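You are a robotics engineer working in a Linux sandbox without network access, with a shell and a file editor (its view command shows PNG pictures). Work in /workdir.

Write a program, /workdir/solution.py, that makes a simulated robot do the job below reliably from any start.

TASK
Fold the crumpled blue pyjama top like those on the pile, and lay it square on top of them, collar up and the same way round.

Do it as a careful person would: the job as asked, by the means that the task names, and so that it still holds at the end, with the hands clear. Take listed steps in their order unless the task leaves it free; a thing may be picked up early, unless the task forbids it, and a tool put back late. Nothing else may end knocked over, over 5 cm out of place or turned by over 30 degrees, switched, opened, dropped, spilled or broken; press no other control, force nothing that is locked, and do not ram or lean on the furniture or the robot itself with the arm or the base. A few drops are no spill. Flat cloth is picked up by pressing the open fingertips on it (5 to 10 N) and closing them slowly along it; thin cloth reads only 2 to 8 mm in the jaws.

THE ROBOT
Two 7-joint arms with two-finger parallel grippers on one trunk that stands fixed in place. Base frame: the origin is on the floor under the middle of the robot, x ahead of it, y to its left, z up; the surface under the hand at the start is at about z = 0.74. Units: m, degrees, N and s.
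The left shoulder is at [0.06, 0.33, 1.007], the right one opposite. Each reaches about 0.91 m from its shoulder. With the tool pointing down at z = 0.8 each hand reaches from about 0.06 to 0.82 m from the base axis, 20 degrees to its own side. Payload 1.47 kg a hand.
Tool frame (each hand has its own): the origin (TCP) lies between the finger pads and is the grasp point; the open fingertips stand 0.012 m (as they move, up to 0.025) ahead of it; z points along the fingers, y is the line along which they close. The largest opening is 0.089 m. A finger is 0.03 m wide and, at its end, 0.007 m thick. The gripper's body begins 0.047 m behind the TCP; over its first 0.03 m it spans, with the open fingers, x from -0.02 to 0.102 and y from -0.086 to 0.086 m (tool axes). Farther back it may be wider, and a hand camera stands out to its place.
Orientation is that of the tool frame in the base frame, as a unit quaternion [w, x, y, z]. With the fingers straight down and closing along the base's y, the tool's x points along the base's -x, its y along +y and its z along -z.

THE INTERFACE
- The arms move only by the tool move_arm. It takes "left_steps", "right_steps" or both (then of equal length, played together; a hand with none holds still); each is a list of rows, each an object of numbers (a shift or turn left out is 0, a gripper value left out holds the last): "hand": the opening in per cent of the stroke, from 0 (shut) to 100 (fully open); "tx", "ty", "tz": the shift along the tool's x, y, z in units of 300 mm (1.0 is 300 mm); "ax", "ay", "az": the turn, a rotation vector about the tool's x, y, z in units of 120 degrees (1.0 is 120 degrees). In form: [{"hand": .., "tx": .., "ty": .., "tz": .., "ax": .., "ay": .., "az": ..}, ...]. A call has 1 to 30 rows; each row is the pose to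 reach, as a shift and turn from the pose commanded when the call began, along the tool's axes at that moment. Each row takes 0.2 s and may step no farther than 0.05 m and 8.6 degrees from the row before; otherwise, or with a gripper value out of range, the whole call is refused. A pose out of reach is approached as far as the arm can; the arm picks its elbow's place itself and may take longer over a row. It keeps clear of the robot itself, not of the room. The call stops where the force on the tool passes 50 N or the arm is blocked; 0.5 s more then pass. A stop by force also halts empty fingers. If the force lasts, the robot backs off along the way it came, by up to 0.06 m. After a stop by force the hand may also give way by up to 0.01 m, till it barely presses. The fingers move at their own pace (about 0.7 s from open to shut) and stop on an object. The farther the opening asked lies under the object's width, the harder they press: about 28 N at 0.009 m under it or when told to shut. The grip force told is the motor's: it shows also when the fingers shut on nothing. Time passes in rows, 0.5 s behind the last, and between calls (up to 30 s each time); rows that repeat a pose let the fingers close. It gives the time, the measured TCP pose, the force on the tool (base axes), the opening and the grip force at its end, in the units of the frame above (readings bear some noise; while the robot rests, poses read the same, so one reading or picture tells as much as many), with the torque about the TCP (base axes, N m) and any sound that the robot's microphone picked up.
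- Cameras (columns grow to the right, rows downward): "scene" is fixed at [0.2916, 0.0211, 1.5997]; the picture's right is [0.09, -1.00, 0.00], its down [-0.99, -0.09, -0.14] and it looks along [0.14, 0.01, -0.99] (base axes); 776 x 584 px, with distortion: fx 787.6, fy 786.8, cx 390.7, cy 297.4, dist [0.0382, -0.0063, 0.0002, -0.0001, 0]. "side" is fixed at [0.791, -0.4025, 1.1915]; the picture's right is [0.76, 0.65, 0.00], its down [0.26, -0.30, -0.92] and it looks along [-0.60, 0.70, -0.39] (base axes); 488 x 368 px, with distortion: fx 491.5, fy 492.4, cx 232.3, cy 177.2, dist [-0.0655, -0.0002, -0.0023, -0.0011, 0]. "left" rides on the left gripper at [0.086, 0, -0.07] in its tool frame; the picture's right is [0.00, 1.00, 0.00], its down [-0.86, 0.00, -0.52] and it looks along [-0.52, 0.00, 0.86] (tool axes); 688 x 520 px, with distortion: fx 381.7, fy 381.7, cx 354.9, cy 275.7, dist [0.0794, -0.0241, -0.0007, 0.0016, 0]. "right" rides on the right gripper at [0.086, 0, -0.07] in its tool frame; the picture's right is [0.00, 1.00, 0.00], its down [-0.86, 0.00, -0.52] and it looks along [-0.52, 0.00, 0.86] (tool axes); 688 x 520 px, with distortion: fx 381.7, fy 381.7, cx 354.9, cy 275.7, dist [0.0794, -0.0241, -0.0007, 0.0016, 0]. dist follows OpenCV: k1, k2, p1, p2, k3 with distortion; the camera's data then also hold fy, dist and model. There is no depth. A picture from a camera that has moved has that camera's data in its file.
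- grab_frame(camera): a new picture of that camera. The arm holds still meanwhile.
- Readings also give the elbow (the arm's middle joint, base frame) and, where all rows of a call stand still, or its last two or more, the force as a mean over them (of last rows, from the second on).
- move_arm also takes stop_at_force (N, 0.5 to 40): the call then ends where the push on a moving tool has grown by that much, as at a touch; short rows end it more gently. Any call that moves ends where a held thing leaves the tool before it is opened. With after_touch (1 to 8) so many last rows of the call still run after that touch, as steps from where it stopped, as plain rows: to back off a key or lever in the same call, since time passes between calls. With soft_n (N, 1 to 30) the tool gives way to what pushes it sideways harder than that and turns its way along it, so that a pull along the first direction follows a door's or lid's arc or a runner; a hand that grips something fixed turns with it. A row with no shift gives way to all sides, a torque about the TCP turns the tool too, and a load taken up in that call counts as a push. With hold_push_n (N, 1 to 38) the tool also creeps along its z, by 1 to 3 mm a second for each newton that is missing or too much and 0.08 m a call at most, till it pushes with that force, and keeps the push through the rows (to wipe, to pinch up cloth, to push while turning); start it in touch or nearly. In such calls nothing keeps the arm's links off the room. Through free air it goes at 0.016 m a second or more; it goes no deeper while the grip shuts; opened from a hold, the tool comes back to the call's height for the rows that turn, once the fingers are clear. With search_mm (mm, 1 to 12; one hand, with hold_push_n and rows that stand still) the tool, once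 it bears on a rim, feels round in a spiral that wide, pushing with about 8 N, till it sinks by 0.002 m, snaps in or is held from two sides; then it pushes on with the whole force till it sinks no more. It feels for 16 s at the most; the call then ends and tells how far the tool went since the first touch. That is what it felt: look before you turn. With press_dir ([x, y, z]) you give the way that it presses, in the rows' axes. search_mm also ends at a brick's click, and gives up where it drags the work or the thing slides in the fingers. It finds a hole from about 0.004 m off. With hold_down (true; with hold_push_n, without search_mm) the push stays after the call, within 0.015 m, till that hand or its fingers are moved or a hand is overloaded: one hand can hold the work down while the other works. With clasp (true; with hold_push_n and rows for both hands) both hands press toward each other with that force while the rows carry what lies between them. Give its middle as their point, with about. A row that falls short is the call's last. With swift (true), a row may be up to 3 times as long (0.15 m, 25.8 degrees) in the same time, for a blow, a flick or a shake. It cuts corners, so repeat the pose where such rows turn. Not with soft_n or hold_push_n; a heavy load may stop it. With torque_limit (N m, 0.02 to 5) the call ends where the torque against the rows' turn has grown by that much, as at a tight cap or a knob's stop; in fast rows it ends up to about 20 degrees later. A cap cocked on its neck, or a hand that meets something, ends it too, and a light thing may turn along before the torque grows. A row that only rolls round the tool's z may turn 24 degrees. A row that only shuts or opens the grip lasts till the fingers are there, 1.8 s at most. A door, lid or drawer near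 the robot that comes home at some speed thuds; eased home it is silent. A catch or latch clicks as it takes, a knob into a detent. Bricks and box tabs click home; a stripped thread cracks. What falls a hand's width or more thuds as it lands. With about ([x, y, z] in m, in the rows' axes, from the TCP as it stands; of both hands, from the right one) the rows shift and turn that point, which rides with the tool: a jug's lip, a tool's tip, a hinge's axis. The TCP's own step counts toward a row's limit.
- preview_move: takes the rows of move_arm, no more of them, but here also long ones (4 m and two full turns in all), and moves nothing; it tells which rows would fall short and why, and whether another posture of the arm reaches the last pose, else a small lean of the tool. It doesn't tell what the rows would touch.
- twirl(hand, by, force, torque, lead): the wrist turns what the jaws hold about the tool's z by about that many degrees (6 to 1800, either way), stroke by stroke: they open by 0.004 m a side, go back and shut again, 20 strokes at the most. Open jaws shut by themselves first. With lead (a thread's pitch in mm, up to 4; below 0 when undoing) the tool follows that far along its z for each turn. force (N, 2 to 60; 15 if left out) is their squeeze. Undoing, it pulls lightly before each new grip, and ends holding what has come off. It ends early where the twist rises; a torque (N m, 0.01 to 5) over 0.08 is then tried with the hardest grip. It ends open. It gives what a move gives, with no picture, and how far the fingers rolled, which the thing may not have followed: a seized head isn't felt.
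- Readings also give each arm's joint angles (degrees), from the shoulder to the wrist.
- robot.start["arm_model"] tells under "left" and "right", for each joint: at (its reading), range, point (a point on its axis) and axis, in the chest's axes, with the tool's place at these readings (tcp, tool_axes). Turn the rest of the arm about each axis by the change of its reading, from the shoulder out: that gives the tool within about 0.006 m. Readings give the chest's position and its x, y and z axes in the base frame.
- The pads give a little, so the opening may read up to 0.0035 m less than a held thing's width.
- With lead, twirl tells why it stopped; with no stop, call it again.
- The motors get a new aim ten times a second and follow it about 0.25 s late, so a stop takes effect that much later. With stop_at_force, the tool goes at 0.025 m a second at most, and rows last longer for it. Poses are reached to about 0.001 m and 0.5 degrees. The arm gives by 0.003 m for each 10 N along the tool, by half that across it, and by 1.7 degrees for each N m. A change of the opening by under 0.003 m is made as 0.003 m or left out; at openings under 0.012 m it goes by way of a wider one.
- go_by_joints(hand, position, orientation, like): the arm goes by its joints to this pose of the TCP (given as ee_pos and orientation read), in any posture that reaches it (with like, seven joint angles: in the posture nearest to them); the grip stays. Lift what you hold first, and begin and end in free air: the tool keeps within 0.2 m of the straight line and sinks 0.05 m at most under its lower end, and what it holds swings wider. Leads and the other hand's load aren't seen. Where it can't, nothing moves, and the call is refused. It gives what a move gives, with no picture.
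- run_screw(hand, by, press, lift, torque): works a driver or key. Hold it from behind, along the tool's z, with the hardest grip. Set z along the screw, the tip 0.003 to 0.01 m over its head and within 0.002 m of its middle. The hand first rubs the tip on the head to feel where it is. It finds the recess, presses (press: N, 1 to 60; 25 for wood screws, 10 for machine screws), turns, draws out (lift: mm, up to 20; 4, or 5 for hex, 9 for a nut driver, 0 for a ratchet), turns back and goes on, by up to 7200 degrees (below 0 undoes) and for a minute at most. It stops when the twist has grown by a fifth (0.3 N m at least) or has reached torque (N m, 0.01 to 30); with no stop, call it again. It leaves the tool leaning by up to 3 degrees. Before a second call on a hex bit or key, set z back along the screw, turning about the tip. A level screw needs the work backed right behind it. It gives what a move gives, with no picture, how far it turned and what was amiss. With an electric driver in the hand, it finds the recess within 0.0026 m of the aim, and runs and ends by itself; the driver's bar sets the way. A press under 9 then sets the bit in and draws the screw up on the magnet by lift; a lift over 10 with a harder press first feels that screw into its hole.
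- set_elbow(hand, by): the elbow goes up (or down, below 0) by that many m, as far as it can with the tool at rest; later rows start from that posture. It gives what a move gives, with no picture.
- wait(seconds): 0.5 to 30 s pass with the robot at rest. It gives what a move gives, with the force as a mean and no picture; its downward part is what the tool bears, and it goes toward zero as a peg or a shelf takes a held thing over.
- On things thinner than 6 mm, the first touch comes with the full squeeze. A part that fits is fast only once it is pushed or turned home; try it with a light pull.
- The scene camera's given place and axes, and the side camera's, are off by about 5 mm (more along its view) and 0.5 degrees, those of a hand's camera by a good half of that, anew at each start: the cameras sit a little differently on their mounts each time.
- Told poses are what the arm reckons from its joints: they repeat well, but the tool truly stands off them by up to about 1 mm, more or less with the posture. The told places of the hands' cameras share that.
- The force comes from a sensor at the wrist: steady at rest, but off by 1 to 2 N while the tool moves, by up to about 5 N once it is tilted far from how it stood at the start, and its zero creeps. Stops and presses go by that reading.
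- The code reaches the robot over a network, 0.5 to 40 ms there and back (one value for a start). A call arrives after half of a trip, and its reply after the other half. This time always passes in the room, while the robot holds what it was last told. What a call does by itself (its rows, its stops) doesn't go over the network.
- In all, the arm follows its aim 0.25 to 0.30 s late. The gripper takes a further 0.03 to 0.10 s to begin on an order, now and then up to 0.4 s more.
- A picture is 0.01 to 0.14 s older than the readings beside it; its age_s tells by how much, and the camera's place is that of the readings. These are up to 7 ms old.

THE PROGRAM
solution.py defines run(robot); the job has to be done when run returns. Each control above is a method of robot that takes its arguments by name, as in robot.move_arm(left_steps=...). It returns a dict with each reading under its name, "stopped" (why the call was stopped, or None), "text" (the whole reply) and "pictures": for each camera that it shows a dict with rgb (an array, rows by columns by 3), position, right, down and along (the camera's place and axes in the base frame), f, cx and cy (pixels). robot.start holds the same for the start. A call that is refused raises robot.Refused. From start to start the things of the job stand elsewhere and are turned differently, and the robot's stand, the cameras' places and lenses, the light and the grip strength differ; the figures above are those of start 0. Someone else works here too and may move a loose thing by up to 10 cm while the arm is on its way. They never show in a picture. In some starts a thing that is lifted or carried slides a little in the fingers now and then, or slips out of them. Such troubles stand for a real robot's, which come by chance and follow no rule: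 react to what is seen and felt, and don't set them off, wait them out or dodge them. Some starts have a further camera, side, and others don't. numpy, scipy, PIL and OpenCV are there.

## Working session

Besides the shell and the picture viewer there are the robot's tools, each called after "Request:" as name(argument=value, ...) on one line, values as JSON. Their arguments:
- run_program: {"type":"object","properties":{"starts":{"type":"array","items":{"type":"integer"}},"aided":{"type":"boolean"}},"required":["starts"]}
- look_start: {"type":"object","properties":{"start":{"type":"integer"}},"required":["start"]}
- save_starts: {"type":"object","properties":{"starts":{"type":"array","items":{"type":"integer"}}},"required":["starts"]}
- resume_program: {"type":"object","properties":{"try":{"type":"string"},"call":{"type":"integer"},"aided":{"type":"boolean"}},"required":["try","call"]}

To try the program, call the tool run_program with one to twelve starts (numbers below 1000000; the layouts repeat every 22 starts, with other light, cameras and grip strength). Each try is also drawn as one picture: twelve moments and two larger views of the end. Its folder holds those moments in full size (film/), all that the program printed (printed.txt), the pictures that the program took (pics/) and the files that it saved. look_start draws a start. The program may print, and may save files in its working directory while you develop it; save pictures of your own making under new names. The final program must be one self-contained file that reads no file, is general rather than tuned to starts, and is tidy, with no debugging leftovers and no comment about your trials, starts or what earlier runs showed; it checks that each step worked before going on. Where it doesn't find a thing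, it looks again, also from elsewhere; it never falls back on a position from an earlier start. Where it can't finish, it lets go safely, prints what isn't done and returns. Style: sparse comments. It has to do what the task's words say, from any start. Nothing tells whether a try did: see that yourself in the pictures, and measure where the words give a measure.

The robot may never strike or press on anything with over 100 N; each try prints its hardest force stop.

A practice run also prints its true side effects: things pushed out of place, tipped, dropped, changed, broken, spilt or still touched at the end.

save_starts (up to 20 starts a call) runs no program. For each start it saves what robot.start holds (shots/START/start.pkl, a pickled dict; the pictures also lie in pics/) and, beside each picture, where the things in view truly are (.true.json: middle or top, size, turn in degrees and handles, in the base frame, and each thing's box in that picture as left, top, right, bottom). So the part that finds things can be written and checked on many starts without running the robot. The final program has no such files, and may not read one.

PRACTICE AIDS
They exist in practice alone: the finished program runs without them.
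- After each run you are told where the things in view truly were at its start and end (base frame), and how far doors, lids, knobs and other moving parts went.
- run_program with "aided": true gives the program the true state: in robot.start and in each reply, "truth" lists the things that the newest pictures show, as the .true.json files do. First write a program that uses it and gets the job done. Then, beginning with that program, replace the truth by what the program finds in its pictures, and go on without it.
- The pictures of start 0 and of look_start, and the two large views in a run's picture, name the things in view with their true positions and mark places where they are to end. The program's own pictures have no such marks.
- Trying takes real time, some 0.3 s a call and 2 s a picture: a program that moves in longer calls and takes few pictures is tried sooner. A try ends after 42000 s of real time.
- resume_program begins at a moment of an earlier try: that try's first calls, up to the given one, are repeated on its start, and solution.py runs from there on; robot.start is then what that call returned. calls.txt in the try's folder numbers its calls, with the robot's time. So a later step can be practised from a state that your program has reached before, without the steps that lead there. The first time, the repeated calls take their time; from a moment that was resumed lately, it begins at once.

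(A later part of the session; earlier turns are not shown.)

```bash
cd /workdir; cat src/e_eyes* src/f_hands*
```

```text
# ---------------------------------------------------------------- looking and feeling

SIZE_MARGIN = np.array([0.012, 0.008])
PILE_ROOM = 0.046
SHARP_EDGE = 0.05


class Bench:
    """What is known of the table and the pile."""

    def __init__(self, robot, arms):
        self.robot, self.arms = robot, arms
        self.height = TABLE_HEIGHT
        self.pile_height = TABLE_HEIGHT + 0.04
        self.edge = 0.0
        self.sides = (-1.0, 1.0)
        self.pile = self.pile_mask = self.pile_shift = self.middle = self.workplace = None
        self.surface = np.ones((len(MAP_X), len(MAP_Y)), bool)
        self.roomy = self.clear = self.off_pile = None

    def viewpoint(self, hand, target, aside, height=0.6):
        """The pose from which the hand's camera sees the target above the fingers."""
        shoulder = self.arms.shoulder[hand]
        y = np.clip(target[1] + aside, shoulder[1] - 0.4, shoulder[1] + 0.4)
        x = np.clip(target[0] - height / 5, 0.43, 0.56 + (0.6 - height) / 2)
        pose = np.array([x, y, self.height + height, 0, 19 + math.degrees(math.atan2(target[0] - x, height)), 0])
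        pose[:3] -= tool_axes(pose)[0] @ HAND_CAMERA
        return pose

    def shoot(self, poses):
        for hand, pose in poses.items():
            if self.arms.wound_up(hand) or abs(self.arms.state[hand + '_joint angles'][6]) > 165:
                self.arms.unwind(hand, self.arms.parked(hand))
        self.arms.travel({hand: [pose] for hand, pose in poses.items()}, STROKE)
        return [self.robot.grab_frame(camera=hand)['pictures'][hand] for hand in poses]

    def overview(self, target, spread=0.135):
        poses = {h: self.viewpoint(h, target, SIDE[h] * spread) for h in HANDS}
        return self.shoot(poses)

    def silhouette(self, pictures, measure, z):
        """The patch of a colour, and a place at its rim that no picture shows."""
        view = Map(pictures, z)
        mask = view.patch(measure, self.surface, self.edge)
        if mask.sum() * CELL ** 2 < 0.008:
            return view, None, None
        hidden = np.argwhere(grown(mask, 0.006) & ~view.seen)
        return view, Blob(mask, self.edge), from_cells(hidden[len(hidden) // 2][::-1]) if len(hidden) else None

    def find(self, pictures, measure, z, name):
        """Look from further places till the patch is seen whole."""
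        pictures = list(pictures)
        sweep = [(x, y) for y in (0.0, -0.45, 0.45) for x in (0.4, 0.75)]
        for tries in range(len(sweep) + 3):
            view, blob, hidden = self.silhouette(pictures, measure, z)
            if blob and (hidden is None or tries >= 3 + 6 - len(sweep)):
                return view, blob
            if not blob and not sweep:
                break
            pictures += self.overview(hidden if blob else sweep.pop(0))
        raise GiveUp(f'the {name} was not found')

    def survey(self):
        y = np.mean([self.arms.pose(h)[1] for h in HANDS])
        for hand in HANDS:
            self.arms.unwind(hand, self.viewpoint(hand, (0.72, y), SIDE[hand] * 0.2))
        pictures = self.overview((0.72, y), 0.2) + self.overview((0.32, y), 0.2)
        view, heap = self.find(pictures, blueness, self.height + 0.01, 'blue top')
        view, green = self.find(view.pictures, greenness, self.pile_height, 'pile')
        view = Map(view.pictures, self.height)
        known = grown(heap.mask, 0.035) | grown(green.mask, 0.045)
        even = grown(grown(view.layer(plain) > 0.5, 0.002), -0.002)
        patches = ndimage.label(grown(even & ~known, -0.01))[0]
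        touching = np.bincount(patches[grown(known, 0.02)])
        touching[0] = 0
        table = grown(np.isin(patches, np.flatnonzero(touching > 0.2 * touching.max())), 0.01)
        columns = table[:, table.any(0) & ~grown(known, 0.01).any(0)]
        self.edge = np.median(MAP_X[columns.argmax(0)]) - 0.005
        doubtful = grown(grown(~(table | known | (MAP_X < self.edge + 0.02)[:, None]), -0.014), 0.014)
        self.surface = ~ndimage.binary_propagation(doubtful & (view.layer(contrast) > SHARP_EDGE), mask=doubtful)
        self.roomy = signed_distance(self.surface)
        self.sides = MAP_Y[table.any(0)][[0, -1]]
        for hand, side in zip(HANDS, self.sides[::-1]):
            self.arms.elbow_room[hand] = max(ELBOW_ROOM, SIDE[hand] * (side - self.arms.shoulder[hand][1]))
        self.note_pile(green.mask)
        self.middle = heap.centre
        self.feel_table(heap)
        self.feel_pile(green.centre)

    def note_pile(self, mask):
        self.pile_mask, self.off_pile = mask, signed_distance(mask)
        self.clear = signed_distance(self.surface & ~grown(mask, 0.02))
        line = np.c_[np.full(len(MAP_Y), max(self.edge + 0.2, 0.5)), MAP_Y]
        cramped = excess(sample(self.clear, line) + 0.22, 0.05) + self.off_table_sides(line)
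        self.workplace = line[np.argmin(cramped + (MAP_Y / 0.3) ** 2)]

    def off_table_sides(self, points):
        """A cost of having a raised hand near the table's ends, beyond which nothing is known."""
        return excess(np.maximum(self.sides[0] - points[..., 1], points[..., 1] - self.sides[1]) + 0.3, 0.06)

    def crease_strain(self, corners):
        """A cost of having the folded top's crease between these corners, where a finger has to get under it."""
        return (excess(sample(self.clear, corners) + 0.045, 0.012) + excess(self.edge + 0.04 - corners[..., 0], 0.01)).max(0)

    def pile_strain(self, points):
        """A cost of pinching right beside the pile."""
        return excess(PILE_ROOM + 0.02 - sample(self.off_pile, points), 0.01).max(0)

    def lane_strain(self, corners):
        """A cost of having the folded top where the pile has yet to be slid."""
        passing = [sample(self.off_pile, corners - s * across(self.pile.axis)) for s in np.linspace(0, self.pile_shift, 5)]
        return excess(0.06 - np.min(passing, (0, 1)), 0.012) * bool(self.pile_shift)

    def floor(self, point, doubt=0.0):
        """The height of the surface under a point; within `doubt` of the pile it is the pile's."""
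        return self.pile_height if sample(self.off_pile, point[None])[0] < doubt else self.height

    def nearest_hand(self, point):
        return min(HANDS, key=lambda h: length(point - self.arms.shoulder[h][:2]))

    def alone(self, hand):
        """Get the other hand out of the way."""
        other, = set(HANDS) - {hand}
        self.arms.travel({other: [self.arms.parked(other)]})

    def touch(self, point, top):
        """The height of the surface at a point, felt from above."""
        hand = self.nearest_hand(point)
        self.alone(hand)
        pose = self.arms.leaned(hand, np.r_[point, top, self.arms.bearing(hand, point), 0, 0])[0]
        self.arms.travel({hand: [shifted(pose, z=0.08), pose]}, 0.0)
        self.arms.play({hand: [shifted(pose, z=-d) for d in np.arange(0.003, 0.09, 0.003)]}, stop_at_force=2)
        felt, touched = self.arms.pose(hand), self.arms.state['stopped']
        self.arms.move({hand: [shifted(felt, z=0.12)]}, STROKE)
        if not touched:
            raise GiveUp('the surface was not felt')
        return felt[2] - overhang(felt, 0.0)

    def feel_table(self, heap):
        ring = heap.centre + way(np.arange(0, 360, 15)) * (length(heap.outline - heap.centre).max() + 0.05)
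        ring = ring[(sample(self.clear, ring) < -0.04) & (ring[:, 0] > self.edge + 0.05)]
        if len(ring):
            spot = min(ring, key=lambda p: self.arms.strain(self.nearest_hand(p), p))
            felt = self.touch(spot, self.height + 0.03)
            if abs(felt - self.height) < 0.015:
                self.height = felt

    def feel_pile(self, near):
        for _ in range(3):
            self.measure_pile(near)
            near = self.pile.centre
            felt = self.touch(near, self.height + 0.085)
            if felt > self.height + 0.015:
                self.pile_height = felt
                return
        raise GiveUp('the pile was not felt')

    def close_views(self, point, z):
        hand = self.nearest_hand(point)
        self.alone(hand)
        return [self.shoot({hand: self.viewpoint(hand, point, aside, 0.42 + z - self.height)})[0]
                for aside in (0.11, -0.11)]

    def measure_pile(self, near):
        view, green = self.find(self.close_views(near, self.pile_height), greenness, self.pile_height, 'pile')
        self.pile = Box(green, collar_way(green))
        self.note_pile(green.mask)

    def stack_middle(self, near, colour):
        return self.find(self.close_views(near, self.pile_height), colour, self.pile_height + 0.01, 'pile')[1].centre

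    def fold_size(self):
        """The length and width to fold to; the pile's rounded edges make it look a little smaller."""
        return np.array([self.pile.length, self.pile.width]) + SIZE_MARGIN

    def blue(self, pictures, z):
        view, blob = self.find(pictures, blueness, z, 'blue top')
        return view, blob.with_motif(np.where(view.seen, view.layer(print_warmth), -1))

    def look(self, thickness=0.006):
        """The blue top's silhouette."""
        target = (np.clip(self.middle[0], self.edge + 0.22, self.edge + 0.3), self.middle[1])
        view, blob = self.blue(self.overview(target), self.height + thickness)
        self.middle = blob.centre
        green = Map(view.pictures, self.pile_height).patch(greenness, self.surface, self.edge)
        if green.sum() > 0.8 * self.pile_mask.sum():
            self.note_pile(green)
        return blob

    def look_closely(self, axis):
        """The folded top's rectangle, on the table or on the pile."""
        z = self.floor(self.middle, 0.03) + 0.012
        view, blob = self.blue(self.close_views(self.middle, z), z)
        if self.floor(blob.centre, 0.03) != self.floor(self.middle, 0.03):
            view, blob = self.blue(view.pictures, self.floor(blob.centre, 0.03) + 0.012)
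        self.middle = blob.centre
        green = Map(view.pictures, self.pile_height).layer(greenness) > 0
        stray = largest(grown(green & (self.off_pile > 0.012) & (self.off_pile < 0.12), -0.002))
        if stray.sum() * CELL ** 2 > 5e-4 and self.floor(blob.centre, 0.03) > self.height:
            self.note_pile(self.pile_mask | grown(stray, 0.016))
            raise Trouble('the pile has been moved')
        return Box(blob, axis)

# ---------------------------------------------------------------- handling cloth

OPENING, LET_GO = 0.034, 0.024
PRESS = 7.5
LAST_FRESH_START, MOST_PINCHES = 32, 44
LAY_RUN = 0.07
FOLD_ROLL, LAY_ROLL = 40, 30
TURNS = np.arange(0, 360, 10)
HAND_CORNERS = np.array([[0, 0.066, -0.072], [0, -0.066, -0.072], [0.1, 0, -0.072],
                         [0, 0.032, -0.03], [0, -0.032, -0.03]])
LONG_LIFT = ((0.03, 0.03, 0.2, 0.2), (0.25, 0.25, 0.65, 0.65), (0.6, 0.6, 0.95, 0.95), (1, 1, 1, 1))
SHORT_LIFT = ((0, 0, 0, 0.3), (0.03, 0.03, 0, 1), (0.2, 0.45, 0.2, 1), (0.55, 0.85, 0.55, 1), (1, 1, 1, 1))
WITHDRAWAL = [(0, 0), (0, 0), (0.018, 0.009), (0.04, 0.026), (0.055, 0.06), (0.06, 0.1)]

Plan = collections.namedtuple('Plan', 'cost spots poses keys ends onward centre')


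@dataclasses.dataclass
class Spot:
    """A place to pinch, with the way into the cloth and the line along which the jaws should close."""
    point: np.ndarray
    inward: np.ndarray
    closing: np.ndarray
    care: float = 0.3
    thickness: float = 0.005
    opening: float = OPENING
    roll: float = 0.0
    lean: tuple = (0.0, 0.0)
    on_pile: bool = False

    def shut(self, pose):
        """The pose after a pinch in which the inner finger has stayed in its place."""
        jaws = tool_axes(pose)[0, :2, 1]
        return shifted(pose, jaws * np.clip(1.4 * jaws @ self.inward, -1, 1) * self.opening / 2)


@dataclasses.dataclass
class Hang:
    """Cloth on the hands: the held points, the outline and the way up, all in the cloth's own axes."""
    held: np.ndarray
    shape: np.ndarray
    upward: np.ndarray

    def depths(self):
        return self.held @ self.upward - (self.shape @ self.upward).min()

    def flipped(self):
        return Hang(*(part * [-1, 1] for part in (self.held, self.shape, self.upward)))


class Placements:
    """The ways in which cloth can lie on the free table; a call takes points of its own axes to each of them."""

    def __init__(self, bench):
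        grid = np.meshgrid(np.arange(bench.edge + 0.08, 0.8, 0.015), np.arange(-0.4, 0.45, 0.02))
        places = np.stack(grid, -1).reshape(-1, 2)
        places = places[sample(bench.clear, places) < -0.07]
        self.centre, self.turn = np.repeat(places, len(TURNS), 0), np.tile(TURNS, len(places))

    def __call__(self, points):
        return self.centre + turned(np.atleast_2d(points)[:, None], self.turn)


def twisting(degrees):
    return (wrap(degrees) / 110) ** 4


def wrench(plan):
    """By how many degrees the line between the hands comes to turn in the fingers."""
    path = {h: np.vstack([plan.poses[h], plan.keys[h], plan.ends[h]]) for h in HANDS}
    line = unit(path['left'][:, :3] - path['right'][:, :3])
    held = np.array([np.einsum('nij,ni->nj', tool_axes(poses), line) for poses in path.values()])
    return np.degrees(np.arccos(np.clip(dot(held, held[:, :1]), -1, 1))).max()


class Hands:
    """Pinching, laying and folding."""

    def __init__(self, arms, bench):
        self.arms, self.bench = arms, bench
        self.holding, self.released, self.pinches = set(), [], 0

    def can_start_anew(self):
        return self.pinches < LAST_FRESH_START

    def leeway(self):
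        """A factor on the limits of neatness that grows as the steps run out."""
        return np.interp(self.pinches, [14, LAST_FRESH_START], [1.0, 1.3])

    def just_held(self, point):
        return any(length(point - place) < 0.07 for place in self.released)

    def over_pile(self, poses):
        """Whether the fingers and the gripper's body stay above the pile or well beside it."""
        corners = poses[:, None, :3] + np.einsum('nij,kj->nki', tool_axes(poses), HAND_CORNERS)
        return all((sample(self.bench.off_pile, points[points[..., 2] < self.bench.pile_height + 0.006][:, :2]) > room).all()
                   for points, room in ((corners, 0.02), (poses[:, :3], PILE_ROOM)))

    def feasible(self, poses, keys):
        """Whether the hands can come down on the poses and then follow the keys."""
        over = {h: self.arms.leaned(h, shifted(p, z=0.11))[0] for h, p in poses.items()}
        idle = {h: self.arms.parked(h) for h in HANDS if h not in poses}
        rows = self.arms.trace({h: [p, *keys[h]] for h, p in poses.items()}, over)
        return self.arms.feasible(rows, idle) and all(map(self.over_pile, rows.values()))

    def floor(self, spot, doubt):
        return self.bench.pile_height if spot.on_pile else self.bench.floor(spot.point, doubt)

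    def choices(self, spots, goals, turn=0.0):
        return {h: self.arms.grip_choices(h, s, self.floor(s, 0.012) + 0.01, goals[h], turn) for h, s in spots.items()}

    def holds(self, hand):
        return self.arms.gap(hand) > 0.001

    def check_hold(self):
        if not all(self.holds(h) for h in self.holding):
            raise Trouble('the cloth is not in the fingers')

    def press_on(self, spots, poses):
        """Set the open fingertips on the spots, with a light push."""
        arms, resting = self.arms, {}
        for hand, pose in poses.items():
            spot = spots[hand]
            cloth = max(0.003, spot.thickness - spot.opening * abs(tool_axes(pose)[0, 2, 1]))
            resting[hand] = shifted(pose, z=self.floor(spot, 0.03) + cloth + overhang(pose, spot.opening) - pose[2])
        for hand in HANDS:
            if hand in poses:
                arms.straighten(hand)
            else:
                arms.travel({hand: [arms.parked(hand)]})
        arms.travel(arms.splayed({h: shifted(p, z=0.11) for h, p in resting.items()}), spot.opening)
        for hand in poses:
            arms.straighten(hand)
        arms.move({h: [shifted(p, z=0.06)] for h, p in resting.items()})
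        zero = {h: arms.force(h)[2] for h in poses}
        arms.move({h: [shifted(p, z=0.008), p] for h, p in resting.items()})
        for _ in range(20):
            push = {h: arms.force(h)[2] - zero[h] for h in poses}
            if all(5 <= p <= 10 for p in push.values()):
                break
            arms.play({h: [shifted(arms.pose(h), z=-0.004 if p < 0.8 else (p - PRESS) * 0.0004)]
                       for h, p in push.items()})

    def pinch(self, spots, poses):
        if self.pinches == MOST_PINCHES:
            raise GiveUp('too many steps have failed')
        self.pinches += 1
        self.press_on(spots, poses)
        share, rows = np.array([0.25, 0.5, 0.75, 1, 1]), {}
        for hand, spot in spots.items():
            pose, gaps = self.arms.pose(hand), spot.opening * (1 - share)
            rows[hand] = pose + share[:, None] * (spot.shut(pose) - pose)
            rows[hand][:, 2] += [overhang(pose, max(gap, spot.thickness)) - overhang(pose, spot.opening) for gap in gaps]
        self.holding = set(poses)
        self.arms.play(rows, gaps)
        self.check_hold()

    def release(self, onward=np.zeros(2)):
        """Open a little and draw the fingers off the cloth, onward where the arms can."""
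        arms = self.arms
        poses, self.holding = {h: arms.pose(h) for h in self.holding}, set()
        self.released = [pose[:2] for pose in poses.values()]
        for share in (1, 0.5, 0):
            rows = {h: arms.leaned(h, [shifted(p, onward * share * far, z) for far, z in WITHDRAWAL])
                    for h, p in poses.items()}
            if arms.feasible(rows) and all(map(self.over_pile, rows.values())):
                break
        arms.play(rows, LET_GO + max(arms.gap(h) for h in poses) - 0.005)

    def set_down(self):
        """After a failed step: bring what is still held down on the free table and let go."""
        arms, bench = self.arms, self.bench
        try:
            for hand in [h for h in self.holding if not self.holds(h)]:
                self.holding.remove(hand)
                arms.move({hand: [shifted(arms.pose(hand), z=0.06)]}, 0.05)
                if self.holding and arms.pose(hand)[2] > bench.pile_height + 0.12:
                    arms.travel({hand: [arms.parked(hand)]})
            poses = {h: arms.pose(h) for h in self.holding}
            if poses and min(p[2] for p in poses.values()) > bench.pile_height + 0.06:
                middle = np.mean([p[:3] for p in poses.values()], 0)
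                over = bench.workplace - middle[:2]
                arms.move({h: [shifted(p, over), shifted(p, over, bench.height + 0.08 - middle[2])]
                           for h, p in poses.items()})
                bench.middle = bench.workplace
        except Trouble:
            pass
        if self.holding:
            with contextlib.suppress(Trouble):
                self.release()

    def attempt(self, step, plan):
        """Whether the step ran to its end; the hands are empty after it either way."""
        try:
            step(plan)
        except Trouble:
            self.set_down()
            return False
        return True

    def rolled(self, hand, pose, drag, roll):
        """The pose leaning back against the drag by about `roll`, with its sideways lean kept if the reach allows."""
        pitch, rolls = pose[4:] @ across(drag), np.arange(-40, 41, 5.0)
        poses = np.tile(pose, (len(rolls), 1))
        poses[:, 4:] = pitch * across(drag) - rolls[:, None] * drag
        poses = self.arms.leaned(hand, poses)
        return poses[np.argmin(((poses[:, 4:] @ across(drag) - pitch) / 10) ** 2 + ((poses[:, 4:] @ drag + roll) / 30) ** 2)]

    def let_go_pose(self, hand, pick, place, turn, drag, roll):
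        limits = self.arms.bearing(hand, place) + np.array([-1, 1]) * (YAW_RANGE - 10)
        pose = self.rolled(hand, np.r_[place, np.clip(pick[3] + turn, *limits), turned(pick[4:], turn)], drag, roll)
        return shifted(pose, z=overhang(pose, LET_GO))

    def top_pose(self, hand, end, drag, depth, floor, run):
        """The pose in which the cloth hangs free, before it is drawn out along `drag` to the end."""
        return self.rolled(hand, shifted(end, -drag * (depth + run), floor + depth + 0.035 - end[2]), drag, 0)

    def route(self, picks, tops, turn, stages):
        """Key poses from the pinch up to the free hang; a stage holds the shares of way, turn, lean and height."""
        before, after = (np.mean([p[:2] for p in poses.values()], 0) for poses in (picks, tops))
        keys = {}
        for hand, pick in picks.items():
            top, a = tops[hand], pick[:2] - before
            swing, keys[hand] = wrap(heading(top[:2] - after) - heading(a)), []
            for share, twist, lean, rise in stages:
                radius = max(length(a) - 0.006 * rise, 0)
                keys[hand].append(np.r_[
                    before + share * (after - before) + radius * way(heading(a) + twist * swing),
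                    pick[2:4] + [rise, twist] * (top[2:4] - pick[2:4]),
                    (1 - lean) * turned(pick[4:], twist * turn) + lean * turned(top[4:], (twist - 1) * turn)])
        return keys

    def moves(self, spots, places, turn, drag, depths, floor, run):
        """Pinch poses and paths that lay the spots at the places."""
        stages = SHORT_LIFT if max(depths.values()) < 0.25 else LONG_LIFT
        for cost, poses in self.arms.grips(self.choices(spots, places, turn)):
            picks = {h: spots[h].shut(p) for h, p in poses.items()}
            for roll in (LAY_ROLL, LAY_ROLL / 2, 0):
                ends = {h: self.let_go_pose(h, p, np.r_[places[h], floor + 0.007 + spots[h].thickness], turn, drag, roll)
                        for h, p in picks.items()}
                ends = {h: end[0] for h, end in self.arms.splayed(ends).items()}
                tops = {h: self.top_pose(h, end, drag, depths[h], floor, run) for h, end in ends.items()}
                keys = self.arms.splayed(self.route(picks, tops, turn, stages))
                if self.feasible(picks, {h: [*keys[h], ends[h], shifted(ends[h], z=0.09)] for h in keys}):
                    yield Plan(cost, spots, poses, keys, ends, drag, None)
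                    break

    def plan_move(self, spots, places, turn, drag, depths, floor, run=LAY_RUN):
        """The best of these moves, or None; a folded top must not be wrenched between the hands."""
        plans = self.moves(spots, places, turn, drag, depths, floor, run)
        if max(depths.values()) >= 0.25:
            return next(plans, None)
        return min((plan._replace(cost=plan.cost + (wrench(plan) / 12) ** 2) for plan in plans),
                   key=lambda plan: plan.cost, default=None)

    def lay_costs(self, hang, place):
        """For each order of the hands: what it costs to draw the hanging cloth out into each placement."""
        arms, bench = self.arms, self.bench
        rim, ends = place(np.vstack([hang.shape, resample(hang.shape, 0.07)])), place(hang.held)
        drag, high = turned(hang.upward, place.turn), bench.height + hang.depths().max()
        tops = ends - drag * (hang.depths()[:, None, None] + LAY_RUN)
        trail = np.vstack([rim - drag * LAY_RUN, rim])
        cost = (excess(sample(bench.clear, trail) + 0.015, 0.015).max(0) + bench.off_table_sides(tops).max(0)
                + excess(sample(bench.roomy, ends) + 0.1, 0.02).max(0)
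                + excess(bench.edge + 0.02 - rim[..., 0], 0.04).max(0)
                + (trail[..., 0].min(0) < bench.edge) * (drag[:, 1] / 0.3) ** 2
                + bench.pile_strain(np.vstack([ends, ends + 0.02 * drag]))
                + 50 * ((ends[..., 0] < bench.edge + 0.02) | (sample(bench.clear, ends) > -0.015)).any(0))
        if len(ends) == 1:
            return {(h,): cost + arms.strain(h, ends[0], bench.height) + 0.5 * arms.strain(h, tops[0], high)
                    + excess(bench.edge + 0.12 - tops[0][:, 0], 0.03) for h in HANDS}
        return {HANDS[::order]: cost + 0.5 * arms.pair_strain(*ends[::order], bench.height)
                + 0.3 * arms.pair_strain(*(ends[::order] + 0.05 * drag), bench.height).clip(0, 20)
                + 0.3 * arms.pair_strain(*tops[::order], high) for order in (1, -1)}

    def lay_plans(self, spots, place, hangs):
        """Ways to hang the cloth from the spots and lay it out, the best first.

        Each hang comes with what each placement costs later.
        """
        options, picks = [], np.array([spot.point for spot in spots])
        for hang, later in hangs:
            ends = place(hang.held)
            twist = wrap(heading(ends[0] - ends[-1]) - heading(picks[0] - picks[-1]))
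            for hands, cost in self.lay_costs(hang, place).items():
                cost = cost + later + twisting(twist) + (
                    self.arms.pair_strain(**dict(zip(hands, picks))) if len(hands) == 2 else self.arms.strain(*hands, *picks))
                for _ in range(8):
                    k = np.argmin(cost)
                    options.append((cost[k], hands, hang, k, twist[k]))
                    cost = np.where(length(ends - ends[:, k:k + 1]).max(0) < 0.035, np.inf, cost)
        for cost, hands, hang, k, twist in sorted(options, key=lambda option: option[0]):
            plan = cost < 200 and self.plan_move(
                dict(zip(hands, spots)), dict(zip(hands, place(hang.held)[:, k])), twist,
                turned(hang.upward, place.turn[k]), dict(zip(hands, hang.depths())), self.bench.height)
            if plan:
                yield plan._replace(cost=cost + 0.5 * plan.cost, centre=place(hang.shape.mean(0))[0, k])

    def plan_lay(self, spots, place, hangs):
        return next(self.lay_plans(spots, place, hangs), None)

    def stretch(self, ends):
        """Draw the hands apart till the cloth between them is taut; the ends are brought to that width."""
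        arms = self.arms

        def span(poses):
            return poses['left'][:3] - poses['right'][:3]

        def widened(poses, width):
            change = unit(span(poses)) * (width - length(span(poses))) / 2
            return {h: shifted(p, SIDE[h] * change[:2], SIDE[h] * change[2]) for h, p in poses.items()}

        slack = None
        while True:
            now = {h: arms.pose(h) for h in HANDS}
            width = length(span(now))
            pull = (arms.force('right') - arms.force('left')) @ unit(span(now)) / 2
            slack = min(pull, 0.2) if slack is None else slack
            wider, last = widened(now, width + 0.028), widened(ends, width + 0.028)
            if (pull > slack + 0.55 or width > 0.47 or not arms.feasible(arms.trace({h: [wider[h], last[h]] for h in HANDS}))
                    or not all(p[0] > self.bench.edge and self.over_pile(p[None]) for p in last.values())):
                return widened(ends, width - np.clip((pull - slack - 0.7) * 0.012, 0, 0.022))
            arms.move({h: [p] for h, p in wider.items()})
            self.check_hold()

    def carry(self, plan, taut=False):
        arms = self.arms
        self.pinch(plan.spots, plan.poses)
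        arms.move(plan.keys)
        self.check_hold()
        ends = self.stretch(plan.ends) if taut else plan.ends
        arms.move({h: [end] for h, end in ends.items()})
        self.check_hold()
        self.bench.middle = plan.centre
        self.release(plan.onward)

    def lay(self, plan):
        self.carry(plan, len(plan.ends) == 2)

    def arc(self, hand, pick, origin, normal, height, roll, pull):
        radius = max((pick[:2] - origin) @ normal - 0.015 * abs(way(pick[3]) @ normal), 0.036)
        place = np.r_[pick[:2] + (pull - 2 * radius) * normal, self.bench.height + height]
        end = self.let_go_pose(hand, pick, place, 0.0, -normal, roll)
        start, keys = np.r_[pick[:2], self.bench.height + 0.01, pick[3:]], []
        for angle in np.radians(np.arange(30, 181, 30)):
            key = start + (end - start) * angle / math.pi
            key[:2] = pick[:2] + normal * (pull - radius * (1 - math.cos(angle)))
            keys.append(shifted(key, z=min(0.75 * radius + 0.01, radius) * math.sin(angle)))
        return [shifted(keys[0], -pull * normal)] + keys if pull else keys

    def plan_fold(self, spots, origin, normal, height, pull=0.0):
        """Pinch poses and arcs that turn the flap on the normal's side over the line through the origin.

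        With `pull` the whole cloth is first drawn that far along the normal.
        """
        plans = []
        for hands in itertools.permutations(HANDS, len(spots)):
            taken = dict(zip(hands, spots))
            goals = {h: mirrored(s.point, normal, origin @ normal) + pull * normal for h, s in taken.items()}
            for (cost, poses), roll in itertools.product(self.arms.grips(self.choices(taken, goals), 10), (FOLD_ROLL, 0)):
                cost += 1.5 * (roll == 0)
                if any(plan.cost < cost for plan in plans):
                    continue
                picks = {h: taken[h].shut(p) for h, p in poses.items()}
                arcs = {h: self.arms.leaned(h, self.arc(h, p, origin, normal, height, roll, pull)) for h, p in picks.items()}
                keys = self.arms.splayed(arcs)
                if self.feasible(picks, {h: [*k, shifted(k[-1], z=0.09)] for h, k in keys.items()}):
                    cost += max(abs(keys[h] - arcs[h]).max() / 8 for h in keys) ** 2
                    cost += sum(self.arms.strain(h, goal, self.bench.height) for h, goal in goals.items()).clip(0, 8) / 2
                    plans.append(Plan(cost, taken, poses, keys, None, -normal, None))
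        return min(plans, key=lambda plan: plan.cost, default=None)

    def fold(self, plan):
        self.pinch(plan.spots, plan.poses)
        self.arms.move(plan.keys, step=0.035)
        self.check_hold()
        self.release(plan.onward)
```

```bash
cd /workdir; cat src/h_fold* src/i_stack* src/j_job*
```

```text
# ---------------------------------------------------------------- folding

SIDE_BULGE, END_BULGE = 0.009, 0.007
TAPER = np.array([-0.027, -0.011])


class Folder:
    """Folds the flat top: both sides in, then the hem up."""

    def __init__(self, bench, hands):
        self.bench, self.hands = bench, hands

    def flap_spots(self, fit, origin, normal, least):
        """Spots at the cuff and the hem corner of a side, as far as they still lie beyond the crease."""
        blob, lengthwise = fit.blob, way(fit.turn + 90)
        beyond, along = (blob.outline - origin) @ normal, fit.own(blob.outline)[:, 1]
        spots = []
        sleeve, hem = (beyond > least) & (along > 0), (beyond > least) & (along < -0.08)
        if sleeve.any():
            tip = blob.outline[sleeve][np.argmax((beyond + 0.15 * along)[sleeve])]
            spots.append(spot_inside(blob, tip, unit(-normal - 0.4 * lengthwise), normal, care=0.6))
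        if hem.any():
            tip = blob.outline[hem][np.argmax((beyond - 0.7 * along)[hem])]
            spots.append(spot_inside(blob, tip + 0.018 * lengthwise, -normal, inset=EDGE_INSET, care=0.6))
        return spots

    def fold_side(self, fit, side, half_widths, height):
        """Fold one side over, with both hands or corner by corner; the half widths are those at hem and shoulder."""
        for tries in range(5):
            origin, upper = fit.place(np.c_[side * half_widths, [HEM_LINE, COLLAR_LINE]])
            normal = -side * across(unit(upper - origin))
            spots = self.flap_spots(fit, origin, normal, 0.03 if tries else 0.02)
            if not spots:
                return fit
            plans = (self.hands.plan_fold(some, origin + SIDE_BULGE * normal, normal, height)
                     for some in [spots] + [[spot] for spot in spots])
            plan = next((plan for plan in plans if plan and (plan.cost < 7 or len(plan.spots) == 1)), None)
            if not plan:
                raise Trouble('a side is out of reach')
            self.hands.attempt(self.hands.fold, plan)
            fit = fit.followed(self.bench.look(0.008), origin, normal)
            if fit.error > 0.7:
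                raise Trouble('the top has lost its shape')
        raise Trouble('a side does not stay folded')

    def fold_sides(self, fit):
        """Fold both sides in, a little farther at the hem so that the lower half will lie hidden."""
        half_widths = (self.bench.fold_size()[1] + TAPER) / 2
        side = 1 if way(fit.turn)[0] < 0 else -1
        fit = self.fold_side(fit, side, half_widths, 0.012)
        crease, _ = fit.blob.edge(fit.place([0, 0.09]), side * way(fit.turn), 0.16)
        short = np.clip(np.interp(0.09, [HEM_LINE, COLLAR_LINE], half_widths) - abs(fit.own(crease)[0]), -0.016, 0.016)
        fit = self.fold_side(fit, -side, half_widths + 0.5 * short, 0.017)
        return Box(fit.blob, way(fit.turn + 90))

    def plan_half(self, hem, axis, width, crease):
        """Both hands turn the hem up, after drawing the strip hemward if they couldn't reach the collar else."""
        spots = [Spot(hem + EDGE_INSET * axis + aside * across(axis), axis, axis, care=2.0, thickness=0.008)
                 for aside in (width / 2 - 0.017, 0.017 - width / 2)]
        plans = []
        for pull in PULLS:
            corners = crease - pull * axis + np.outer([0.09, -0.09], across(axis))
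            plan = self.hands.plan_fold(spots, crease, -axis, 0.024, pull)
            if plan and sample(self.bench.clear, corners).max() < 0 and corners[:, 0].min() > self.bench.edge + 0.02:
                in_lane = min(self.bench.lane_strain(np.vstack([corners, corners + 0.21 * axis])), TURNING_COST)
                plans.append(plan._replace(cost=plan.cost + pulling(pull) + self.bench.crease_strain(corners) + in_lane))
        return min(plans, key=lambda plan: plan.cost, default=None)

    def foldable(self, fit):
        return self.plan_half(fit.place([0, HEM_LINE]), way(fit.turn + 90), self.bench.fold_size()[1] + TAPER[0],
                              fit.place([0, COLLAR_LINE + END_BULGE - self.bench.fold_size()[0]])) is not None

    def check_strip(self, strip):
        sides = [strip.blob.edge(strip.place(0.1), s * across(strip.axis), 0.14)[0] for s in (1, -1)]
        misfit = max(abs(length(sides[0] - sides[1]) + 0.007 - self.bench.fold_size()[1]) / 0.02, strip.spill / 0.024,
                     abs(strip.length - COLLAR_LINE + HEM_LINE) / 0.06, (1 - strip.fill) / 0.13)
        if misfit > self.hands.leeway() and self.hands.can_start_anew():
            raise Trouble('the sides are not folded to the width of the pile')

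    def fold_in_half(self, strip):
        for _ in range(3):
            self.check_strip(strip)
            upper = max(self.bench.fold_size()[0], strip.length / 2 + 0.012) - END_BULGE
            (left, _), (right, _) = (strip.blob.edge(strip.place(0.04 - strip.length / 2), s * across(strip.axis), 0.05)
                                     for s in (1, -1))
            hem = strip.place(-strip.length / 2, strip.own((left + right) / 2)[1])
            plan = self.plan_half(hem, strip.axis, length(left - right), strip.place(strip.length / 2 - upper))
            if not plan:
                raise Trouble('the hem is out of reach')
            self.hands.attempt(self.hands.fold, plan)
            strip = Box(self.bench.look(0.014), strip.axis)
            if strip.length < 0.3:
                return strip
        raise Trouble('the hem does not stay folded')


# ---------------------------------------------------------------- stacking

CREASE_GRIP = 0.021
UNROLLING = 0.012
LANDING_RUNS = (0.06, 0.03)
MOST_LANDINGS = 3
FINGER_HALF_WIDTH = 0.018


class Stacker:
    """Carries the folded top by both ends of its crease and lays it on the pile, front up.

    A pile that only one arm reaches is slid nearer for this, and back afterwards.
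    """

    def __init__(self, arms, bench, hands):
        self.arms, self.bench, self.hands = arms, bench, hands
        self.aim, self.home = np.zeros(3), None

    def on_pile(self, point):
        return self.bench.floor(point, 0.03) > self.bench.height

    def crease_spots(self, bundle):
        """Spots at the ends of the crease, the one to the left of the axis first."""
        on_pile = self.on_pile(bundle.centre)
        inset, roll = (0.012, 0) if on_pile else (0.006, 24)
        return [Spot(bundle.place(along + inset, aside), bundle.axis, bundle.axis, care=6, thickness=0.012,
                     opening=0.05, roll=roll, on_pile=on_pile) for along, aside in bundle.grips]

    def destination(self, grips, depth, aim, run):
        """The top's middle, the places of both hands, the way they draw, and their poses where the top hangs."""
        pile = self.bench.pile
        centre, axis = pile.place(*aim[:2]), turned(pile.axis, aim[2])
        places = dict(zip(HANDS, centre + turned(grips + [CREASE_GRIP - UNROLLING / 2, 0], heading(axis))))
        tops = {h: self.hands.top_pose(h, np.r_[place, 0, heading(axis) + 90 * SIDE[h], 0, 0], -axis,
                                       depth, self.bench.pile_height, run) for h, place in places.items()}
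        return centre, places, -axis, tops

    def needed_shift(self):
        """How far the pile has to go to its left for both hands to reach over it."""
        bench = self.bench
        size = bench.fold_size() - [UNROLLING, 2 * CORNER_INSET]

        def reached(shift, run):
            tops = self.destination(size / 2 * [[-1, 1], [-1, -1]], size[0] - 0.03, [0, shift, 0], run)[3]
            return all(self.arms.reaches(h, top)[0] for h, top in tops.items())

        if reached(0, min(LANDING_RUNS)):
            return 0.0
        step = 0.02 * np.sign(bench.pile.own(bench.workplace)[1])
        for shift in step * np.arange(1, 25):
            if reached(shift, max(LANDING_RUNS)):
                return shift + step
        raise GiveUp('the pile is out of reach')

    def slide(self, centre, shift, lean):
        """Push the pile to its left with both open fingertips, low at its side."""
        arms, bench, hand = self.arms, self.bench, self.bench.nearest_hand(self.home.centre)
        onward = np.sign(shift) * across(self.home.axis)

        def at(distance, height=0.0):
            point = centre + (distance - bench.fold_size()[1] / 2 - FINGER_HALF_WIDTH) * onward
            pose = arms.leaned(hand, np.r_[point, bench.height + 0.005 + height, heading(-onward), lean * onward])[0]
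            return shifted(pose, z=overhang(pose, STROKE))

        bench.alone(hand)
        arms.travel({hand: [at(-0.04, 0.16)]}, STROKE)
        arms.straighten(hand)
        arms.move({hand: [at(-0.04, 0.03), at(-0.035)]})
        arms.move({hand: [at(0), at(abs(shift))]}, step=0.014)
        arms.move({hand: [at(abs(shift) - 0.035), at(abs(shift) - 0.045, 0.16)]})

    def fetch_pile(self):
        bench = self.bench
        for _ in range(3):
            self.home = self.home or bench.pile
            self.slide(bench.pile.centre, bench.pile_shift, 0)
            bench.measure_pile(bench.pile.place(0, bench.pile_shift))
            bench.pile_shift = self.needed_shift()
            if not bench.pile_shift:
                return
        raise GiveUp('the pile does not slide')

    def return_pile(self):
        """Slide a fetched pile back to where it stood, with what lies on it."""
        if self.home is None:
            return
        centre = self.bench.pile.centre
        colour = either_top if self.on_pile(self.bench.middle) else greenness
        for _ in range(3):
            self.slide(centre, -self.home.own(centre)[1], 15)
            centre = self.bench.stack_middle(self.home.centre, colour)
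            if abs(self.home.own(centre)[1]) < 0.02:
                return
        raise GiveUp('it does not slide')

    def plan_carry(self, bundle, face):
        """The step that lays the top down the pile's way; `face` is 1 if its front is up now, else -1."""
        spots = dict(zip(HANDS[::face], self.crease_spots(bundle)))
        grips, depth = bundle.grips[::face] * [1, face], bundle.length - 0.03
        for run in LANDING_RUNS:
            centre, places, drag, tops = self.destination(grips, depth, self.aim + [0, self.bench.pile_shift, 0], run)
            turn = wrap(heading(places['left'] - places['right']) - heading(spots['left'].point - spots['right'].point))
            for hand, top in tops.items():
                spots[hand].lean = turned(0.7 * (top[4:] @ across(drag)) * across(drag), -turn)
            plan = self.hands.plan_move(spots, places, turn, drag, dict.fromkeys(HANDS, depth), self.bench.pile_height, run)
            if plan:
                return plan._replace(centre=centre)
        return None

    def plan_turn(self, bundle, face):
        """A step that lays the top on the free table so that it can be carried from there."""
        bench, half = self.bench, np.array([bundle.length, bundle.width]) / 2
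        hang = Hang(bundle.grips + [CREASE_GRIP, 0], half * [[1, 1], [1, -1], [-1, -1], [-1, 1]], way(180))
        place, found = Placements(bench), []
        for new_face in (1, -1):
            laid = hang if new_face == face else hang.flipped()
            corners = place(laid.shape)
            later = (carrying(self.arms, bench, *place(laid.held)[::face]) + bench.crease_strain(corners[2:])
                     + bench.lane_strain(corners) + (new_face < 0))
            for plan in itertools.islice(self.hands.lay_plans(self.crease_spots(bundle), place, [(laid, later)]), 6):
                onward = self.plan_carry(bundle.moved(plan.centre, -plan.onward), new_face)
                found.append(plan._replace(cost=plan.cost + (onward.cost if onward else 100) + TURNING_COST))
                if onward:
                    break
        return min(found, key=lambda plan: plan.cost, default=None)

    def next_step(self, bundle):
        face = 1 if bundle.blob.motif is not None else -1
        plans = [None if self.bench.pile_shift else self.plan_carry(bundle, face)]
        if not plans[0] or plans[0].cost > 2 * TURNING_COST:
            plans.append(self.plan_turn(bundle, face))
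        if not any(plans):
            raise Trouble('the folded top is out of reach')
        return min(filter(None, plans), key=lambda plan: plan.cost)

    def shape_fault(self, bundle):
        """How far the bundle is from a neat one of the pile's size; the limit is 1."""
        return max(abs([bundle.length, bundle.width] - self.bench.fold_size()).max() / 0.021,
                   bundle.spill / 0.012, (1 - bundle.fill) / 0.13)

    def place_fault(self, top):
        """How far the top is from lying square on the pile, front up and collar to collar; the limit is 1."""
        if top.blob.motif is None:
            return np.inf
        pile, half = self.bench.pile, self.bench.fold_size() / 2
        motif = top.own(top.blob.motif) - [top.length / 2 - COLLAR_LINE + MOTIF[1], 0]
        return max((abs(pile.own(top.blob.outline)) - half).max() / 0.0175,
                   (half - abs(pile.own(top.corners()))).max() / 0.018,
                   abs(wrap(heading(top.axis) - heading(pile.axis))) / 6, abs(motif / [0.04, 0.022]).max())

    def offset(self, top):
        """How far the top lies off the pile's middle, lengthwise and aside, and by how many degrees it is turned."""
        outline = self.bench.pile.own(top.blob.outline)
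        return np.r_[(outline.min(0) + outline.max(0)) / 2, wrap(heading(top.axis) - heading(self.bench.pile.axis))]

    def stack(self, bundle):
        bench, hands, self.aim = self.bench, self.hands, np.zeros(3)
        bench.measure_pile(bench.pile.centre)
        bench.pile_shift, landings = self.needed_shift(), 0
        for _ in range(7):
            if landings == MOST_LANDINGS or (self.shape_fault(bundle) > 1.6 and hands.can_start_anew()):
                break
            if bench.pile_shift and bench.lane_strain(bundle.corners()) < 3:
                self.fetch_pile()
            plan = self.next_step(bundle)
            laid = hands.attempt(hands.carry, plan)
            bundle = bench.look_closely(-plan.onward if laid else bundle.axis)
            if laid and length(plan.centre - bench.pile.centre) < 0.03:
                if max(self.shape_fault(bundle), self.place_fault(bundle)) < hands.leeway():
                    return
                landings += 1
                self.aim -= 0.7 * np.clip(self.offset(bundle), [-0.02, -0.015, -6], [0.02, 0.015, 6])
        raise Trouble('the top does not lie neatly on the pile')

# ---------------------------------------------------------------- the job

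class Job:
    def __init__(self, robot):
        self.arms = Arms(robot)
        self.bench = Bench(robot, self.arms)
        self.hands = Hands(self.arms, self.bench)
        self.spreader = Spreader(self.arms, self.bench, self.hands)
        self.folder = Folder(self.bench, self.hands)
        self.stacker = Stacker(self.arms, self.bench, self.hands)

    def fold_and_stack(self):
        for _ in range(8):
            try:
                if self.bench.pile_shift is None:
                    self.bench.survey()
                    self.bench.pile_shift = self.stacker.needed_shift()
                flat = self.spreader.spread(self.folder.foldable)
                return self.stacker.stack(self.folder.fold_in_half(self.folder.fold_sides(flat)))
            except Trouble as trouble:
                reason = trouble
                self.hands.set_down()
            if not self.hands.can_start_anew():
                break
        raise GiveUp(reason)


def run(robot):
    job = Job(robot)
    for part, undone in ((job.fold_and_stack, 'The top is not folded and stacked:'),
                         (job.stacker.return_pile, 'The pile is not back in its place:')):
        try:
            part()
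        except (GiveUp, Trouble, robot.Refused) as reason:
            job.hands.set_down()
            print(undone, reason)
```

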